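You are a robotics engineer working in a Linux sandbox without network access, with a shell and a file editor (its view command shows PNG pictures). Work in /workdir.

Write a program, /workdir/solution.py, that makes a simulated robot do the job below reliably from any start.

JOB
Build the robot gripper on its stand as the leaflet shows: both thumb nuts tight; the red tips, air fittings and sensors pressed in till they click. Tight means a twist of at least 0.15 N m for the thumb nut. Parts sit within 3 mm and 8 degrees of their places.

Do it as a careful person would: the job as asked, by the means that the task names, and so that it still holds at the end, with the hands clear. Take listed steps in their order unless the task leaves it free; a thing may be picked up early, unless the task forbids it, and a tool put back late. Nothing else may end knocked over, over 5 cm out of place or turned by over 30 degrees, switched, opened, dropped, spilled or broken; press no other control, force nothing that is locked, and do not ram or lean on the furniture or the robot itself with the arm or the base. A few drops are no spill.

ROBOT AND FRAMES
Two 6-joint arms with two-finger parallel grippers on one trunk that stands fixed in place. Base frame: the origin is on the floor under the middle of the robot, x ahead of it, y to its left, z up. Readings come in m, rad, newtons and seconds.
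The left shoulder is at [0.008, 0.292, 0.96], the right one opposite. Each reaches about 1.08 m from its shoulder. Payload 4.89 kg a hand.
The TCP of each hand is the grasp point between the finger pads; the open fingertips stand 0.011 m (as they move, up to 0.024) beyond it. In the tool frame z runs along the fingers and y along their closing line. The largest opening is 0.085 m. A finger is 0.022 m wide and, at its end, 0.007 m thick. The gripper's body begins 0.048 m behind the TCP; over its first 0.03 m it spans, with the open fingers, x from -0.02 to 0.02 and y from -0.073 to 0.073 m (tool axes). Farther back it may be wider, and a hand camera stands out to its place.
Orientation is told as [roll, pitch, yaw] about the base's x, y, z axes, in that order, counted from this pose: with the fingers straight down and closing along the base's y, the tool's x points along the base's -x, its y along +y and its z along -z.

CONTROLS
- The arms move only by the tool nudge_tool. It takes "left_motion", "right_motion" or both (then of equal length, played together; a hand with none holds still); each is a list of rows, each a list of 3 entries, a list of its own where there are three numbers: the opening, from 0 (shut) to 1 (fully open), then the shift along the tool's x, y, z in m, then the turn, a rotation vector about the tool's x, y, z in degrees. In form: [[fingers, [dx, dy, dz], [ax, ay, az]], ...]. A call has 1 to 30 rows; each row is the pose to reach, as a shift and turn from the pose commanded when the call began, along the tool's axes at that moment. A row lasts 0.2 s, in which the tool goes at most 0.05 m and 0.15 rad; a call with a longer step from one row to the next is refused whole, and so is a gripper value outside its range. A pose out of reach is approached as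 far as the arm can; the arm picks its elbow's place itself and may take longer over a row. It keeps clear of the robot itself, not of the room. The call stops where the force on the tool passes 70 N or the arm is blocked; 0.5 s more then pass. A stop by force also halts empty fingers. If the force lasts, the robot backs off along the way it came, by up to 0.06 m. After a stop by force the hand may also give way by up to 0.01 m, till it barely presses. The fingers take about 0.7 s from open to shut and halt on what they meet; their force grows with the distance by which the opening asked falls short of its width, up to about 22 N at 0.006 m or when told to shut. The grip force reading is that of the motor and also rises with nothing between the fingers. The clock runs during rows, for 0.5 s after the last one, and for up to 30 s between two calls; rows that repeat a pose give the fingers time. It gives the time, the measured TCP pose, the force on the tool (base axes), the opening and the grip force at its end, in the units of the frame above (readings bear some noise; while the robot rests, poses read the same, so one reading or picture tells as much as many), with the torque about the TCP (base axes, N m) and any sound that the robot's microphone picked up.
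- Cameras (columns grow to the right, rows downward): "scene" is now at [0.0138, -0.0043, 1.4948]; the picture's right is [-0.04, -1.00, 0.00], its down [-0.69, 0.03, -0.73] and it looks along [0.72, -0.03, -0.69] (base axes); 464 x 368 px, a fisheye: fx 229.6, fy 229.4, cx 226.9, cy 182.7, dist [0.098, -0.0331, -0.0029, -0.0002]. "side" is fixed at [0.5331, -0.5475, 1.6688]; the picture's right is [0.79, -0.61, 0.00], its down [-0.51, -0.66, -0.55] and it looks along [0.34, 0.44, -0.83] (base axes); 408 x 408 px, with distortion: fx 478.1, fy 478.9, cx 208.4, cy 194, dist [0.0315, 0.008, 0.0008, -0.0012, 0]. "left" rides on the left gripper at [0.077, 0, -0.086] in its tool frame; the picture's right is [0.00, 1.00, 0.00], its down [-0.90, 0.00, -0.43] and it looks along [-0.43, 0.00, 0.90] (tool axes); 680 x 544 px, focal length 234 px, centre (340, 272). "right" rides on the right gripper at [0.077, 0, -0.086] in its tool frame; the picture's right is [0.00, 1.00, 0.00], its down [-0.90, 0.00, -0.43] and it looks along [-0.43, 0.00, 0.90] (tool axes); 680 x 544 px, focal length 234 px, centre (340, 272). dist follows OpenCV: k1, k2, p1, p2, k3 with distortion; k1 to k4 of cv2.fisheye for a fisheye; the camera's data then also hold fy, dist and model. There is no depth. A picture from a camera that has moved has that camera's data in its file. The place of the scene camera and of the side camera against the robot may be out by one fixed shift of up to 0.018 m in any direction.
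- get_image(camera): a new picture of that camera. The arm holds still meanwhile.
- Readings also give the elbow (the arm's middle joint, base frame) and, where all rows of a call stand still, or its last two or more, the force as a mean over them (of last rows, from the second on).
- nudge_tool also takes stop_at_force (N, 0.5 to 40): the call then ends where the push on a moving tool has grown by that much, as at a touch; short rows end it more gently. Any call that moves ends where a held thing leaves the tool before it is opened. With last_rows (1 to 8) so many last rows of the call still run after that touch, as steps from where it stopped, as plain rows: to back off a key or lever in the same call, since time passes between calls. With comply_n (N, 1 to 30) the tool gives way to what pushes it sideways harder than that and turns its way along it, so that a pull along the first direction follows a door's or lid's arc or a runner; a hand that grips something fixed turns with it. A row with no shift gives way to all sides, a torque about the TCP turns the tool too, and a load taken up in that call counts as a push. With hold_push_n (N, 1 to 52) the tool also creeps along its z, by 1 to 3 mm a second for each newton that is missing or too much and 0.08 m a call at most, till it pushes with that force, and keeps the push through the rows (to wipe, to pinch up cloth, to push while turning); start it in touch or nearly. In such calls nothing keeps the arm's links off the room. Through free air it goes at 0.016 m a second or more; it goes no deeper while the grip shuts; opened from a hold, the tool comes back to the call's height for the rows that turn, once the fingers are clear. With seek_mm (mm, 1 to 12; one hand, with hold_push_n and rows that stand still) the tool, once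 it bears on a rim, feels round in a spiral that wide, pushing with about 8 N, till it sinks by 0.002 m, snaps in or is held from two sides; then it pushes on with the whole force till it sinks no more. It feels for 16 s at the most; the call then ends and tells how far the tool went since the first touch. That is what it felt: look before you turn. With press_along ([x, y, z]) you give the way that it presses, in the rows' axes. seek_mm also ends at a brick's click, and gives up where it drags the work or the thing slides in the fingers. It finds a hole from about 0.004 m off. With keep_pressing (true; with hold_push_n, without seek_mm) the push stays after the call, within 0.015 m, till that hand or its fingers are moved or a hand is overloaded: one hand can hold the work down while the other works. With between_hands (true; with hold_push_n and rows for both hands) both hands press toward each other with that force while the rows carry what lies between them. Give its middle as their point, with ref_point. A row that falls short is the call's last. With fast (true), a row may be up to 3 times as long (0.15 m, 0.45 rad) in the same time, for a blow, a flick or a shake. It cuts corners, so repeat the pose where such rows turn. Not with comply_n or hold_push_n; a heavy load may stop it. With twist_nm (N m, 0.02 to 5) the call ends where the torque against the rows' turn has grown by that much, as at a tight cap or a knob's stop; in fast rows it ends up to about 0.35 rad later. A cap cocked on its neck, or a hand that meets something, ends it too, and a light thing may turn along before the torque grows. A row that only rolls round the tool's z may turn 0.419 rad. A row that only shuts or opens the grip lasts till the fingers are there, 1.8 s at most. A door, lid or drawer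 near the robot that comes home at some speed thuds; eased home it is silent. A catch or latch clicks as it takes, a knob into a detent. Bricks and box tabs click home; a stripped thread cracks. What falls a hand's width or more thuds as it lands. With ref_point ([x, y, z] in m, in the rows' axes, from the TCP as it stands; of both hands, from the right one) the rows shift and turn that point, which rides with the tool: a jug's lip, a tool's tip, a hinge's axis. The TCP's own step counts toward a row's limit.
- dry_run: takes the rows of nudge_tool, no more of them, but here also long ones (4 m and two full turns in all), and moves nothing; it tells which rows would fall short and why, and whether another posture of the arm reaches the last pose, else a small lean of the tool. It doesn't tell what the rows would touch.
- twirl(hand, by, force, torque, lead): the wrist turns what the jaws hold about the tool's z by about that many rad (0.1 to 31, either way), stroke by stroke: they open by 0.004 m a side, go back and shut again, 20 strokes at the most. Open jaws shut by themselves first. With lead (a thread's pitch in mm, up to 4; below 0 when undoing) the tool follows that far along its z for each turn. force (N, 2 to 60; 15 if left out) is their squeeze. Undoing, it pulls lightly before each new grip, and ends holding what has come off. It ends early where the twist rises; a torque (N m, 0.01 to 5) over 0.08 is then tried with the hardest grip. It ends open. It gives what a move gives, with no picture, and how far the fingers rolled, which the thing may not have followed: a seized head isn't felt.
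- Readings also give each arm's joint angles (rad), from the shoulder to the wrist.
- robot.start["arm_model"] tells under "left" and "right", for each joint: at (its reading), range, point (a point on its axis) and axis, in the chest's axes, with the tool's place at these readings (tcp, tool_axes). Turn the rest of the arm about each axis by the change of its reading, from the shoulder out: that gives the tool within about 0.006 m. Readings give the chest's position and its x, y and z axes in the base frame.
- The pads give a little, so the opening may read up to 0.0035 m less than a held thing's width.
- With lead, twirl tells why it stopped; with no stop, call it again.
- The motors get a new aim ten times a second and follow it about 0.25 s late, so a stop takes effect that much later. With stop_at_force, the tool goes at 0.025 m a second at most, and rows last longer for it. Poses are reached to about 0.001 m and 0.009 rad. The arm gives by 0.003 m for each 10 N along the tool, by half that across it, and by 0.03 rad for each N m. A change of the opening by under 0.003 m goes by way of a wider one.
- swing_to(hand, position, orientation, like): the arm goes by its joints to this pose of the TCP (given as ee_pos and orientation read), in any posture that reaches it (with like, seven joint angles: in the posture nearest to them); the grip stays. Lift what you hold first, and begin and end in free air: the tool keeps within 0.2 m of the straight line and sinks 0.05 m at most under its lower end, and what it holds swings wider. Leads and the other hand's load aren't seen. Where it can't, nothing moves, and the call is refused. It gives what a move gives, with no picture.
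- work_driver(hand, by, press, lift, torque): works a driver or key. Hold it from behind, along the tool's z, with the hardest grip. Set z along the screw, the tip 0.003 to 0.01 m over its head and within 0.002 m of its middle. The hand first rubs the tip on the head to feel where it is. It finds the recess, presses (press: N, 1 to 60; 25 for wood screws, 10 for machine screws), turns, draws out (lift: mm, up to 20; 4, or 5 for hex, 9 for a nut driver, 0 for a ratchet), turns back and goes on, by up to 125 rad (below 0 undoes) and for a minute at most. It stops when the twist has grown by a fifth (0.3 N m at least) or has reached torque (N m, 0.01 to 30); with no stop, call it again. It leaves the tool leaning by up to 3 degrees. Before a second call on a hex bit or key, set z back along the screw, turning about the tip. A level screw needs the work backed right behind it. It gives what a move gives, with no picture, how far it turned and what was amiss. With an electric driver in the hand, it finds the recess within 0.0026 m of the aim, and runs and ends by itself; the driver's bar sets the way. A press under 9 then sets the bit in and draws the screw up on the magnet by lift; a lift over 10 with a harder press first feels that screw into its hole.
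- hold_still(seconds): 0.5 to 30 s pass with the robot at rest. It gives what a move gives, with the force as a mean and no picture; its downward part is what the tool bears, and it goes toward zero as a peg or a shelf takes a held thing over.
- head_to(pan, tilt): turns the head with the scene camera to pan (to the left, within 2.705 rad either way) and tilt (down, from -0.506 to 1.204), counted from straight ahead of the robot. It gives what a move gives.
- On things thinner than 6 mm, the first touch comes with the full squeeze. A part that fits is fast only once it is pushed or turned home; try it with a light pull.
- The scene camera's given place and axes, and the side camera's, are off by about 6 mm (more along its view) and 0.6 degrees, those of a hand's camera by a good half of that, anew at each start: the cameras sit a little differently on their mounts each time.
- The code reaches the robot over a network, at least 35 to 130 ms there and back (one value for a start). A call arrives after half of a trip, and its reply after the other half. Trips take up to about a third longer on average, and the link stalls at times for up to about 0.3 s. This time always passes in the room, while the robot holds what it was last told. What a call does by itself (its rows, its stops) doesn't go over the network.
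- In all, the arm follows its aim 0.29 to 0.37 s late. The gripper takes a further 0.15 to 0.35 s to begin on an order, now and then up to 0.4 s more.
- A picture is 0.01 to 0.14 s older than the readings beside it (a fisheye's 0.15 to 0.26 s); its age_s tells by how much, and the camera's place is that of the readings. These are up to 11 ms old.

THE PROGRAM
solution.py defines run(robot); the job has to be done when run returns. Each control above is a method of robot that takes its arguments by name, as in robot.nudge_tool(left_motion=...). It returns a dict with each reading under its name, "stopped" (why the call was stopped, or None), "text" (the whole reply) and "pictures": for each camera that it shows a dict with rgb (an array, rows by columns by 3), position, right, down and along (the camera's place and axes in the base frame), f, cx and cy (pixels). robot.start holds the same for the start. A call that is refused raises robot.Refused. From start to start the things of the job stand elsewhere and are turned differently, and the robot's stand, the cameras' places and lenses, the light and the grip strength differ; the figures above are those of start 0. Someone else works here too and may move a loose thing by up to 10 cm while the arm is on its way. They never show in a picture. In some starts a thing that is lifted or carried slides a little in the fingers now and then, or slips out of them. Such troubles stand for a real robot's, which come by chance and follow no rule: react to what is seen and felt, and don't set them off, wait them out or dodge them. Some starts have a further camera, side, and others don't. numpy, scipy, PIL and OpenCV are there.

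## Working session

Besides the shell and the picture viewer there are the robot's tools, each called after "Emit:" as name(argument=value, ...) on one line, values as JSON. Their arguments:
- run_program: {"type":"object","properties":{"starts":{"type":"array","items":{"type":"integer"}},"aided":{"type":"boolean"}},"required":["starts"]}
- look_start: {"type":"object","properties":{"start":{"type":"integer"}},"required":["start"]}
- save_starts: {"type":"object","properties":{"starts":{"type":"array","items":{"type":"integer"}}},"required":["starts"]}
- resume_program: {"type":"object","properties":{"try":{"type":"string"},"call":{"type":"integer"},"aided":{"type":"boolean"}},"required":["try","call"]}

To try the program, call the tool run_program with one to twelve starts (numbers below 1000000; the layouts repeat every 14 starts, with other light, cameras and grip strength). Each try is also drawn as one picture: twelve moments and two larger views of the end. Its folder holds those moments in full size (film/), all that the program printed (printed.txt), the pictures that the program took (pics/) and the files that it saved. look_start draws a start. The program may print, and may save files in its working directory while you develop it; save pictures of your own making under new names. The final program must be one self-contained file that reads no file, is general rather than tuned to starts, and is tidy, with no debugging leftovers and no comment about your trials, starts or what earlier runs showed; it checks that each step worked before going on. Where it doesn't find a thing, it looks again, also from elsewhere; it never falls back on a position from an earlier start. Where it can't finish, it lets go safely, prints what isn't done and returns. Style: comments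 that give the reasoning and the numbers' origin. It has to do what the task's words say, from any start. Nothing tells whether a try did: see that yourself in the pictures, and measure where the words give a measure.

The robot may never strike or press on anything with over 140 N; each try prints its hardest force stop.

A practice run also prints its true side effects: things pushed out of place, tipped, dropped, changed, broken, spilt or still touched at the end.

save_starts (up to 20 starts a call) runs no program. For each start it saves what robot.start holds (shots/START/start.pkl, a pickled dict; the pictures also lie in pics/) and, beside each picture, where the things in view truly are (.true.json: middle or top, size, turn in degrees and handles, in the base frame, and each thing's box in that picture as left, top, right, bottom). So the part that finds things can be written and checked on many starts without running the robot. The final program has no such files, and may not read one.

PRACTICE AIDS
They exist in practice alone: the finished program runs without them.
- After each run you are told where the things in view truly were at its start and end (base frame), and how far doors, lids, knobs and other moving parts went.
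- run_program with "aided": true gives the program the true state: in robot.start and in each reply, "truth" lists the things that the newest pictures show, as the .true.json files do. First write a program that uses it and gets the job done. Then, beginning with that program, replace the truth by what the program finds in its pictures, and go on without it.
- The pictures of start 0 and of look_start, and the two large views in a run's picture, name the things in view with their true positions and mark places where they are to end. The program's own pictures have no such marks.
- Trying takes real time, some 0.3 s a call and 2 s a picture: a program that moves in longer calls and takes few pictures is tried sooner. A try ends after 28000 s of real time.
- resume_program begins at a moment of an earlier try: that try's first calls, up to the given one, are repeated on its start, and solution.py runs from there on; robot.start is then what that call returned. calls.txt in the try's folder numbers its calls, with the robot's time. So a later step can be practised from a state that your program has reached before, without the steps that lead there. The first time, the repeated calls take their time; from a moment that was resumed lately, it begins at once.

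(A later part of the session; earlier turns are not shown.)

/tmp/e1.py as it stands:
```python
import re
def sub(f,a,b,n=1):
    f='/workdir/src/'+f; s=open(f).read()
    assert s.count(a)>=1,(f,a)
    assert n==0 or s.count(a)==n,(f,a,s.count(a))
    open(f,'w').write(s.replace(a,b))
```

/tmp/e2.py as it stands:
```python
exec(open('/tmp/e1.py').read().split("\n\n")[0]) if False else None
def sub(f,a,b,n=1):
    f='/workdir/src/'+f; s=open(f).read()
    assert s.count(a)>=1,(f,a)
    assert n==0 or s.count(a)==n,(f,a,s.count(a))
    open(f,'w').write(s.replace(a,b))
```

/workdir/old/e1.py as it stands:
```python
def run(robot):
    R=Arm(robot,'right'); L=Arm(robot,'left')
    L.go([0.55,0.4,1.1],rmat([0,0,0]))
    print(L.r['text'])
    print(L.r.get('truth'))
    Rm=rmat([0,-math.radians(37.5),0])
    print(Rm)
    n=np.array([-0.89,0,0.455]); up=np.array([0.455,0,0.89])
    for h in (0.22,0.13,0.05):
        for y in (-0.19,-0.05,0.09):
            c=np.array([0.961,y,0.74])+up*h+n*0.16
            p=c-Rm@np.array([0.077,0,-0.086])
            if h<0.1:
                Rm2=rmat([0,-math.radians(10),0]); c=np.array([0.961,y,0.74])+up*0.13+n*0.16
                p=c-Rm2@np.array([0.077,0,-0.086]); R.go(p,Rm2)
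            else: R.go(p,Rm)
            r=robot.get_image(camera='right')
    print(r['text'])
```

Emit:
run_program(starts=[50,53,55,56,57,58,59,60,61,62])

```text
start 50: the program ran to its end; ended at 1377 s after 501 calls; force stops 0; side effects: none; picture: runs/026_start50/film.png
truly, at the start (base frame, m): adapter plate middle [0.971, 0.53, 0.747], turned 16.0 degrees; gripper housing middle [0.87, 0.35, 0.758], turned -48.0 degrees; pinion middle [0.998, 0.406, 0.75], turned -140.0 degrees; cover plate middle [0.699, 0.296, 0.756], turned -122.0 degrees; short dowel middle [0.872, -0.058, 0.745], turned 94.0 degrees; toothed rack middle [0.789, 0.523, 0.757], turned -34.0 degrees; spacer collar middle [0.694, -0.117, 0.744], turned 86.0 degrees; gripper finger middle [1.032, -0.151, 0.77], turned 157.0 degrees; short dowel middle [0.859, 0.047, 0.754], turned 29.0 degrees; toothed rack middle [0.858, 0.508, 0.757], turned 62.0 degrees; spacer collar middle [0.704, 0.146, 0.744], turned 114.0 degrees; gripper finger middle [0.74, 0.067, 0.77], turned 178.0 degrees; thumb nut middle [0.804, -0.084, 0.749], turned 109.0 degrees; finger tip middle [0.807, 0.006, 0.751], turned 35.0 degrees; air fitting middle [0.998, -0.102, 0.759], turned -117.0 degrees; jaw sensor middle [0.918, 0.185, 0.764], turned 146.0 degrees
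truly, at the end (base frame, m): adapter plate middle [0.855, 0.161, 0.777], turned -90.0 degrees; gripper housing middle [0.855, 0.16, 0.802], turned -90.0 degrees; pinion middle [0.855, 0.16, 0.812], turned 146.0 degrees; cover plate middle [0.855, 0.16, 0.818], turned 90.0 degrees; short dowel middle [0.855, 0.182, 0.768], turned 0.0 degrees; toothed rack middle [0.84, 0.16, 0.819], turned 90.0 degrees; spacer collar middle [0.854, 0.207, 0.826], turned 128.0 degrees; gripper finger middle [0.847, 0.178, 0.853], turned 90.0 degrees; short dowel middle [0.855, 0.138, 0.768], turned -31.0 degrees; toothed rack middle [0.87, 0.16, 0.819], turned -90.0 degrees; spacer collar middle [0.855, 0.113, 0.826], turned 159.0 degrees; gripper finger middle [0.863, 0.141, 0.853], turned -90.0 degrees; thumb nut middle [0.855, 0.207, 0.84], turned 114.0 degrees; finger tip middle [0.852, 0.141, 0.877], turned -90.0 degrees; air fitting middle [0.868, 0.235, 0.807], turned -12.0 degrees; jaw sensor middle [0.869, 0.085, 0.808], turned 72.0 degrees

start 53: the program ran to its end; ended at 1408 s after 532 calls; force stops 0; side effects: none; picture: runs/026_start53/film.png
truly, at the start (base frame, m): adapter plate middle [0.764, 0.332, 0.747], turned -166.0 degrees; gripper housing middle [0.925, 0.215, 0.758], turned -92.0 degrees; pinion middle [0.744, -0.091, 0.75], turned -179.0 degrees; cover plate middle [0.712, 0.151, 0.756], turned -95.0 degrees; short dowel middle [0.913, -0.081, 0.754], turned -93.0 degrees; toothed rack middle [0.897, 0.363, 0.757], turned -119.0 degrees; spacer collar middle [0.788, -0.009, 0.744], turned 105.0 degrees; gripper finger middle [0.862, -0.112, 0.77], turned -173.0 degrees; short dowel middle [0.808, -0.303, 0.754], turned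 26.0 degrees; toothed rack middle [1.0, 0.294, 0.757], turned -98.0 degrees; spacer collar middle [0.664, -0.057, 0.744], turned 86.0 degrees; gripper finger middle [1.055, -0.327, 0.77], turned 129.0 degrees; thumb nut middle [0.785, 0.155, 0.749], turned -117.0 degrees; finger tip middle [1.014, -0.383, 0.751], turned 71.0 degrees; air fitting middle [0.854, -0.198, 0.759], turned 36.0 degrees; jaw sensor middle [0.742, -0.371, 0.764], turned 103.0 degrees
truly, at the end (base frame, m): adapter plate middle [0.856, 0.011, 0.777], turned 90.0 degrees; gripper housing middle [0.855, 0.01, 0.802], turned -90.0 degrees; pinion middle [0.855, 0.009, 0.812], turned -170.0 degrees; cover plate middle [0.855, 0.01, 0.818], turned -90.0 degrees; short dowel middle [0.855, -0.012, 0.768], turned -153.0 degrees; toothed rack middle [0.84, 0.01, 0.819], turned 90.0 degrees; spacer collar middle [0.854, -0.037, 0.826], turned 128.0 degrees; gripper finger middle [0.862, -0.009, 0.853], turned -91.0 degrees; short dowel middle [0.855, 0.032, 0.768], turned 71.0 degrees; toothed rack middle [0.87, 0.01, 0.819], turned -90.0 degrees; spacer collar middle [0.856, 0.057, 0.826], turned 143.0 degrees; gripper finger middle [0.848, 0.029, 0.853], turned 90.0 degrees; thumb nut middle [0.855, 0.057, 0.84], turned -132.0 degrees; finger tip middle [0.858, 0.029, 0.877], turned 90.0 degrees; air fitting middle [0.841, -0.065, 0.807], turned 111.0 degrees; jaw sensor middle [0.841, 0.085, 0.808], turned 1.0 degrees

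start 55: the program ran to its end; ended at 1321 s after 514 calls; force stops 0; side effects: none; picture: runs/026_start55/film.png
truly, at the start (base frame, m): adapter plate middle [0.798, 0.264, 0.747], turned -24.0 degrees; gripper housing middle [0.923, 0.245, 0.758], turned -88.0 degrees; pinion middle [1.096, 0.277, 0.75], turned -22.0 degrees; cover plate middle [0.733, 0.121, 0.756], turned -90.0 degrees; short dowel middle [0.78, 0.014, 0.754], turned -149.0 degrees; toothed rack middle [0.816, 0.37, 0.757], turned 156.0 degrees; spacer collar middle [0.857, -0.096, 0.744], turned -136.0 degrees; gripper finger middle [0.845, -0.167, 0.77], turned -160.0 degrees; short dowel middle [0.906, -0.086, 0.754], turned -172.0 degrees; toothed rack middle [1.034, 0.3, 0.757], turned -172.0 degrees; spacer collar middle [1.04, -0.308, 0.744], turned 10.0 degrees; gripper finger middle [0.644, -0.139, 0.77], turned -176.0 degrees; thumb nut middle [0.677, 0.076, 0.749], turned -77.0 degrees; finger tip middle [0.662, -0.043, 0.751], turned 67.0 degrees; air fitting middle [0.903, 0.101, 0.759], turned -30.0 degrees; jaw sensor middle [1.032, -0.353, 0.764], turned -124.0 degrees
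truly, at the end (base frame, m): adapter plate middle [0.855, 0.011, 0.777], turned -90.0 degrees; gripper housing middle [0.855, 0.01, 0.802], turned -90.0 degrees; pinion middle [0.855, 0.01, 0.812], turned -10.0 degrees; cover plate middle [0.856, 0.01, 0.818], turned -90.0 degrees; short dowel middle [0.855, -0.011, 0.768], turned -75.0 degrees; toothed rack middle [0.84, 0.01, 0.819], turned 90.0 degrees; spacer collar middle [0.856, -0.037, 0.826], turned 148.0 degrees; gripper finger middle [0.863, -0.008, 0.853], turned -90.0 degrees; short dowel middle [0.855, 0.032, 0.768], turned -142.0 degrees; toothed rack middle [0.87, 0.011, 0.819], turned -90.0 degrees; spacer collar middle [0.855, 0.057, 0.826], turned 54.0 degrees; gripper finger middle [0.848, 0.029, 0.853], turned 90.0 degrees; thumb nut middle [0.855, -0.037, 0.84], turned -111.0 degrees; finger tip middle [0.858, 0.029, 0.877], turned 89.0 degrees; air fitting middle [0.841, -0.065, 0.807], turned -136.0 degrees; jaw sensor middle [0.841, 0.085, 0.808], turned -154.0 degrees

start 56: the program ran to its end; ended at 1555 s after 592 calls; force stops 0; side effects: none; picture: runs/026_start56/film.png
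truly, at the start (base frame, m): adapter plate middle [0.82, 0.253, 0.747], turned -74.0 degrees; gripper housing middle [0.921, 0.159, 0.758], turned -96.0 degrees; pinion middle [0.676, -0.001, 0.75], turned -23.0 degrees; cover plate middle [0.741, 0.11, 0.756], turned -117.0 degrees; short dowel middle [0.832, -0.317, 0.754], turned -128.0 degrees; toothed rack middle [0.663, 0.224, 0.757], turned 18.0 degrees; spacer collar middle [0.628, 0.126, 0.744], turned -130.0 degrees; gripper finger middle [1.032, -0.334, 0.77], turned -23.0 degrees; short dowel middle [0.802, -0.294, 0.754], turned -35.0 degrees; toothed rack middle [1.046, 0.228, 0.757], turned 116.0 degrees; spacer collar middle [0.693, -0.153, 0.744], turned -48.0 degrees; gripper finger middle [1.076, -0.396, 0.77], turned -78.0 degrees; thumb nut middle [0.695, -0.267, 0.749], turned 68.0 degrees; finger tip middle [0.768, -0.403, 0.751], turned 134.0 degrees; air fitting middle [0.754, -0.158, 0.759], turned 172.0 degrees; jaw sensor middle [0.861, -0.411, 0.764], turned -87.0 degrees
truly, at the end (base frame, m): adapter plate middle [0.855, -0.041, 0.777], turned -90.0 degrees; gripper housing middle [0.855, -0.04, 0.802], turned -90.0 degrees; pinion middle [0.855, -0.039, 0.812], turned -40.0 degrees; cover plate middle [0.856, -0.039, 0.818], turned -90.0 degrees; short dowel middle [0.855, -0.018, 0.768], turned -39.0 degrees; toothed rack middle [0.84, -0.04, 0.819], turned 90.0 degrees; spacer collar middle [0.855, 0.007, 0.826], turned -98.0 degrees; gripper finger middle [0.863, -0.059, 0.853], turned -90.0 degrees; short dowel middle [0.855, -0.062, 0.768], turned 53.0 degrees; toothed rack middle [0.87, -0.04, 0.819], turned -90.0 degrees; spacer collar middle [0.854, -0.087, 0.826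], turned -54.0 degrees; gripper finger middle [0.848, -0.021, 0.853], turned 90.0 degrees; thumb nut middle [0.855, 0.007, 0.84], turned 83.0 degrees; finger tip middle [0.858, -0.021, 0.877], turned 90.0 degrees; air fitting middle [0.841, -0.115, 0.807], turned -128.0 degrees; jaw sensor middle [0.841, 0.035, 0.808], turned -132.0 degrees

start 57: the program ran to its end; ended at 1348 s after 530 calls; force stops 0; side effects: none; picture: runs/026_start57/film.png
truly, at the start (base frame, m): adapter plate middle [0.663, 0.104, 0.747], turned -103.0 degrees; gripper housing middle [0.866, 0.324, 0.758], turned -89.0 degrees; pinion middle [1.102, 0.39, 0.75], turned 127.0 degrees; cover plate middle [0.685, 0.25, 0.756], turned -103.0 degrees; short dowel middle [0.725, -0.153, 0.754], turned -160.0 degrees; toothed rack middle [0.747, 0.403, 0.757], turned -178.0 degrees; spacer collar middle [0.975, -0.176, 0.744], turned -108.0 degrees; gripper finger middle [0.68, 0.001, 0.77], turned 37.0 degrees; short dowel middle [0.816, 0.018, 0.754], turned 94.0 degrees; toothed rack middle [0.913, 0.449, 0.757], turned -17.0 degrees; spacer collar middle [0.736, -0.195, 0.744], turned -50.0 degrees; gripper finger middle [1.014, -0.24, 0.77], turned 101.0 degrees; thumb nut middle [0.921, 0.098, 0.749], turned -66.0 degrees; finger tip middle [0.777, 0.221, 0.751], turned -43.0 degrees; air fitting middle [0.804, -0.1, 0.759], turned 86.0 degrees; jaw sensor middle [0.801, -0.053, 0.764], turned 103.0 degrees
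truly, at the end (base frame, m): adapter plate middle [0.855, 0.11, 0.777], turned -90.0 degrees; gripper housing middle [0.855, 0.11, 0.802], turned 90.0 degrees; pinion middle [0.855, 0.11, 0.812], turned 143.0 degrees; cover plate middle [0.856, 0.11, 0.818], turned 90.0 degrees; short dowel middle [0.855, 0.132, 0.768], turned 140.0 degrees; toothed rack middle [0.871, 0.11, 0.819], turned -90.0 degrees; spacer collar middle [0.855, 0.062, 0.826], turned -69.0 degrees; gripper finger middle [0.863, 0.091, 0.853], turned -90.0 degrees; short dowel middle [0.855, 0.088, 0.768], turned 5.0 degrees; toothed rack middle [0.84, 0.11, 0.819], turned 90.0 degrees; spacer collar middle [0.855, 0.156, 0.826], turned 24.0 degrees; gripper finger middle [0.848, 0.128, 0.853], turned 90.0 degrees; thumb nut middle [0.855, 0.063, 0.84], turned -99.0 degrees; finger tip middle [0.853, 0.091, 0.877], turned -91.0 degrees; air fitting middle [0.841, 0.035, 0.807], turned -155.0 degrees; jaw sensor middle [0.869, 0.035, 0.808], turned 73.0 degrees

start 58: the program ran to its end; ended at 1484 s after 548 calls; force stops 0; side effects: none; picture: runs/026_start58/film.png
truly, at the start (base frame, m): adapter plate middle [0.809, 0.224, 0.747], turned -91.0 degrees; gripper housing middle [0.924, 0.26, 0.758], turned -88.0 degrees; pinion middle [0.972, 0.432, 0.75], turned 171.0 degrees; cover plate middle [0.735, 0.19, 0.756], turned -90.0 degrees; short dowel middle [0.714, -0.289, 0.754], turned 82.0 degrees; toothed rack middle [0.641, 0.264, 0.757], turned -14.0 degrees; spacer collar middle [0.657, 0.186, 0.744], turned 65.0 degrees; gripper finger middle [0.779, 0.004, 0.77], turned -122.0 degrees; short dowel middle [0.846, -0.161, 0.754], turned 124.0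 degrees; toothed rack middle [1.036, 0.362, 0.757], turned -45.0 degrees; spacer collar middle [0.709, -0.197, 0.744], turned -85.0 degrees; gripper finger middle [0.835, -0.094, 0.77], turned 98.0 degrees; thumb nut middle [0.689, -0.1, 0.749], turned 3.0 degrees; finger tip middle [0.776, -0.15, 0.751], turned -101.0 degrees; air fitting middle [0.954, -0.125, 0.759], turned -178.0 degrees; jaw sensor middle [0.924, 0.042, 0.764], turned 111.0 degrees
truly, at the end (base frame, m): adapter plate middle [0.854, 0.06, 0.777], turned -90.0 degrees; gripper housing middle [0.855, 0.06, 0.802], turned -90.0 degrees; pinion middle [0.856, 0.06, 0.812], turned 168.0 degrees; cover plate middle [0.855, 0.06, 0.818], turned -90.0 degrees; short dowel middle [0.855, 0.082, 0.768], turned 124.0 degrees; toothed rack middle [0.871, 0.06, 0.819], turned -90.0 degrees; spacer collar middle [0.855, 0.107, 0.826], turned 83.0 degrees; gripper finger middle [0.863, 0.041, 0.853], turned -90.0 degrees; short dowel middle [0.855, 0.038, 0.768], turned 150.0 degrees; toothed rack middle [0.84, 0.06, 0.819], turned 90.0 degrees; spacer collar middle [0.855, 0.012, 0.826], turned -41.0 degrees; gripper finger middle [0.848, 0.079, 0.853], turned 90.0 degrees; thumb nut middle [0.855, 0.013, 0.84], turned 6.0 degrees; finger tip middle [0.853, 0.041, 0.877], turned -90.0 degrees; air fitting middle [0.842, -0.015, 0.807], turned -119.0 degrees; jaw sensor middle [0.87, -0.015, 0.808], turned 21.0 degrees

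start 59: the program ran to its end; ended at 1591 s after 626 calls; force stops 0; side effects: none; picture: runs/026_start59/film.png
truly, at the start (base frame, m): adapter plate middle [1.04, 0.487, 0.747], turned 63.0 degrees; gripper housing middle [0.903, 0.392, 0.758], turned -103.0 degrees; pinion middle [0.917, 0.524, 0.75], turned 79.0 degrees; cover plate middle [0.763, 0.327, 0.756], turned -61.0 degrees; short dowel middle [0.671, 0.017, 0.754], turned 103.0 degrees; toothed rack middle [0.677, 0.362, 0.757], turned 98.0 degrees; spacer collar middle [1.064, -0.103, 0.744], turned 9.0 degrees; gripper finger middle [0.684, 0.133, 0.77], turned -154.0 degrees; short dowel middle [0.94, 0.068, 0.754], turned -34.0 degrees; toothed rack middle [0.828, 0.534, 0.757], turned 7.0 degrees; spacer collar middle [0.73, -0.163, 0.744], turned -157.0 degrees; gripper finger middle [0.746, 0.184, 0.77], turned -127.0 degrees; thumb nut middle [0.748, 0.064, 0.749], turned 55.0 degrees; finger tip middle [0.797, -0.155, 0.751], turned 168.0 degrees; air fitting middle [0.859, -0.145, 0.759], turned 140.0 degrees; jaw sensor middle [0.881, -0.021, 0.764], turned -59.0 degrees
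truly, at the end (base frame, m): adapter plate middle [0.855, 0.16, 0.777], turned 90.0 degrees; gripper housing middle [0.855, 0.16, 0.802], turned 90.0 degrees; pinion middle [0.855, 0.16, 0.812], turned 50.0 degrees; cover plate middle [0.855, 0.16, 0.818], turned -90.0 degrees; short dowel middle [0.855, 0.182, 0.768], turned 43.0 degrees; toothed rack middle [0.87, 0.16, 0.819], turned -90.0 degrees; spacer collar middle [0.855, 0.113, 0.826], turned 142.0 degrees; gripper finger middle [0.847, 0.178, 0.853], turned 90.0 degrees; short dowel middle [0.855, 0.138, 0.768], turned -134.0 degrees; toothed rack middle [0.839, 0.16, 0.819], turned 90.0 degrees; spacer collar middle [0.855, 0.207, 0.826], turned -111.0 degrees; gripper finger middle [0.863, 0.142, 0.853], turned -90.0 degrees; thumb nut middle [0.855, 0.113, 0.84], turned 31.0 degrees; finger tip middle [0.857, 0.178, 0.877], turned 91.0 degrees; air fitting middle [0.841, 0.085, 0.807], turned 140.0 degrees; jaw sensor middle [0.869, 0.085, 0.808], turned -89.0 degrees

start 60: the program ran to its end; ended at 1327 s after 494 calls; force stops 0; side effects: none; picture: runs/026_start60/film.png
truly, at the start (base frame, m): adapter plate middle [0.841, 0.18, 0.747], turned 79.0 degrees; gripper housing middle [0.928, 0.311, 0.758], turned -169.0 degrees; pinion middle [0.798, 0.28, 0.75], turned -36.0 degrees; cover plate middle [0.732, 0.145, 0.756], turned -85.0 degrees; short dowel middle [0.738, -0.379, 0.754], turned -110.0 degrees; toothed rack middle [0.711, 0.243, 0.757], turned -173.0 degrees; spacer collar middle [0.7, 0.021, 0.744], turned 118.0 degrees; gripper finger middle [0.932, -0.038, 0.77], turned -42.0 degrees; short dowel middle [1.001, -0.233, 0.754], turned -6.0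 degrees; toothed rack middle [0.744, 0.35, 0.757], turned -93.0 degrees; spacer collar middle [1.003, -0.276, 0.744], turned -161.0 degrees; gripper finger middle [0.721, -0.116, 0.77], turned -175.0 degrees; thumb nut middle [0.695, -0.193, 0.749], turned -3.0 degrees; finger tip middle [0.781, -0.001, 0.751], turned -17.0 degrees; air fitting middle [0.743, -0.297, 0.759], turned 28.0 degrees; jaw sensor middle [0.847, -0.157, 0.764], turned 158.0 degrees
truly, at the end (base frame, m): adapter plate middle [0.856, 0.01, 0.777], turned -90.0 degrees; gripper housing middle [0.855, 0.01, 0.802], turned 90.0 degrees; pinion middle [0.855, 0.01, 0.812], turned -50.0 degrees; cover plate middle [0.855, 0.01, 0.818], turned -90.0 degrees; short dowel middle [0.855, 0.032, 0.768], turned -51.0 degrees; toothed rack middle [0.87, 0.01, 0.819], turned -90.0 degrees; spacer collar middle [0.854, -0.037, 0.826], turned 103.0 degrees; gripper finger middle [0.863, -0.009, 0.853], turned -90.0 degrees; short dowel middle [0.855, -0.012, 0.768], turned 23.0 degrees; toothed rack middle [0.839, 0.01, 0.819], turned 90.0 degrees; spacer collar middle [0.855, 0.056, 0.826], turned -129.0 degrees; gripper finger middle [0.847, 0.029, 0.853], turned 90.0 degrees; thumb nut middle [0.855, -0.037, 0.84], turned -20.0 degrees; finger tip middle [0.852, -0.009, 0.877], turned 90.0 degrees; air fitting middle [0.868, 0.085, 0.807], turned -18.0 degrees; jaw sensor middle [0.869, -0.065, 0.808], turned 83.0 degrees

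start 61: the program ran to its end; ended at 1510 s after 560 calls; force stops 0; side effects: none; picture: runs/026_start61/film.png
truly, at the start (base frame, m): adapter plate middle [0.841, 0.261, 0.747], turned -93.0 degrees; gripper housing middle [0.924, 0.259, 0.758], turned -89.0 degrees; pinion middle [1.082, 0.297, 0.75], turned -50.0 degrees; cover plate middle [0.687, 0.199, 0.756], turned -114.0 degrees; short dowel middle [0.717, -0.105, 0.754], turned 10.0 degrees; toothed rack middle [0.833, 0.352, 0.757], turned -16.0 degrees; spacer collar middle [1.094, -0.225, 0.744], turned 162.0 degrees; gripper finger middle [0.762, -0.154, 0.77], turned -45.0 degrees; short dowel middle [0.75, -0.026, 0.754], turned -107.0 degrees; toothed rack middle [0.753, 0.392, 0.757], turned 173.0 degrees; spacer collar middle [0.711, 0.051, 0.744], turned 138.0 degrees; gripper finger middle [0.85, -0.115, 0.77], turned -112.0 degrees; thumb nut middle [0.682, -0.089, 0.749], turned 71.0 degrees; finger tip middle [0.69, -0.204, 0.751], turned 166.0 degrees; air fitting middle [0.813, -0.208, 0.759], turned 136.0 degrees; jaw sensor middle [0.701, -0.139, 0.764], turned 119.0 degrees
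truly, at the end (base frame, m): adapter plate middle [0.855, 0.06, 0.777], turned 91.0 degrees; gripper housing middle [0.855, 0.059, 0.802], turned -90.0 degrees; pinion middle [0.856, 0.06, 0.812], turned -36.0 degrees; cover plate middle [0.855, 0.06, 0.818], turned 90.0 degrees; short dowel middle [0.855, 0.082, 0.768], turned -97.0 degrees; toothed rack middle [0.871, 0.059, 0.819], turned -90.0 degrees; spacer collar middle [0.855, 0.107, 0.826], turned 11.0 degrees; gripper finger middle [0.848, 0.08, 0.853], turned 90.0 degrees; short dowel middle [0.855, 0.038, 0.768], turned -166.0 degrees; toothed rack middle [0.84, 0.06, 0.819], turned 90.0 degrees; spacer collar middle [0.856, 0.013, 0.826], turned 173.0 degrees; gripper finger middle [0.863, 0.04, 0.853], turned -90.0 degrees; thumb nut middle [0.855, 0.013, 0.84], turned 62.0 degrees; finger tip middle [0.858, 0.08, 0.877], turned 90.0 degrees; air fitting middle [0.842, -0.016, 0.807], turned -149.0 degrees; jaw sensor middle [0.841, 0.134, 0.808], turned 89.0 degrees

start 62: the program ran to its end; ended at 3995 s after 1271 calls; force stops 0; side effects: none; picture: runs/026_start62/film.png
truly, at the start (base frame, m): adapter plate middle [0.728, 0.326, 0.747], turned -44.0 degrees; gripper housing middle [0.921, 0.264, 0.758], turned -98.0 degrees; pinion middle [0.718, -0.096, 0.75], turned -93.0 degrees; cover plate middle [0.736, 0.152, 0.756], turned -97.0 degrees; short dowel middle [0.821, 0.106, 0.754], turned 120.0 degrees; toothed rack middle [0.833, 0.241, 0.757], turned -59.0 degrees; spacer collar middle [0.731, 0.039, 0.744], turned 14.0 degrees; gripper finger middle [0.854, -0.111, 0.77], turned -55.0 degrees; short dowel middle [0.869, -0.3, 0.754], turned 145.0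 degrees; toothed rack middle [1.071, 0.324, 0.757], turned 49.0 degrees; spacer collar middle [0.778, -0.148, 0.744], turned -96.0 degrees; gripper finger middle [0.781, -0.192, 0.77], turned 132.0 degrees; thumb nut middle [0.783, 0.057, 0.749], turned 158.0 degrees; finger tip middle [0.864, -0.172, 0.751], turned -119.0 degrees; air fitting middle [0.735, -0.027, 0.759], turned -105.0 degrees; jaw sensor middle [0.751, -0.292, 0.764], turned 153.0 degrees
truly, at the end (base frame, m): adapter plate middle [0.855, 0.01, 0.777], turned -90.0 degrees; gripper housing middle [0.855, 0.01, 0.802], turned -90.0 degrees; pinion middle [0.855, 0.009, 0.812], turned -91.0 degrees; cover plate middle [0.855, 0.01, 0.818], turned -90.0 degrees; short dowel middle [0.855, -0.012, 0.768], turned 59.0 degrees; toothed rack middle [0.87, 0.009, 0.819], turned -90.0 degrees; spacer collar middle [0.855, 0.057, 0.826], turned 79.0 degrees; gripper finger middle [0.862, -0.01, 0.853], turned -90.0 degrees; short dowel middle [0.855, 0.032, 0.768], turned -171.0 degrees; spacer collar middle [0.854, -0.037, 0.826], turned -21.0 degrees; gripper finger middle [0.847, 0.029, 0.853], turned 91.0 degrees; thumb nut middle [0.855, -0.037, 0.84], turned 172.0 degrees; finger tip middle [0.852, -0.01, 0.877], turned -90.0 degrees; air fitting middle [0.841, -0.065, 0.807], turned -45.0 degrees; jaw sensor middle [0.84, 0.085, 0.808], turned 159.0 degrees; thumb nut middle [0.855, 0.057, 0.84], turned -99.0 degrees
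```

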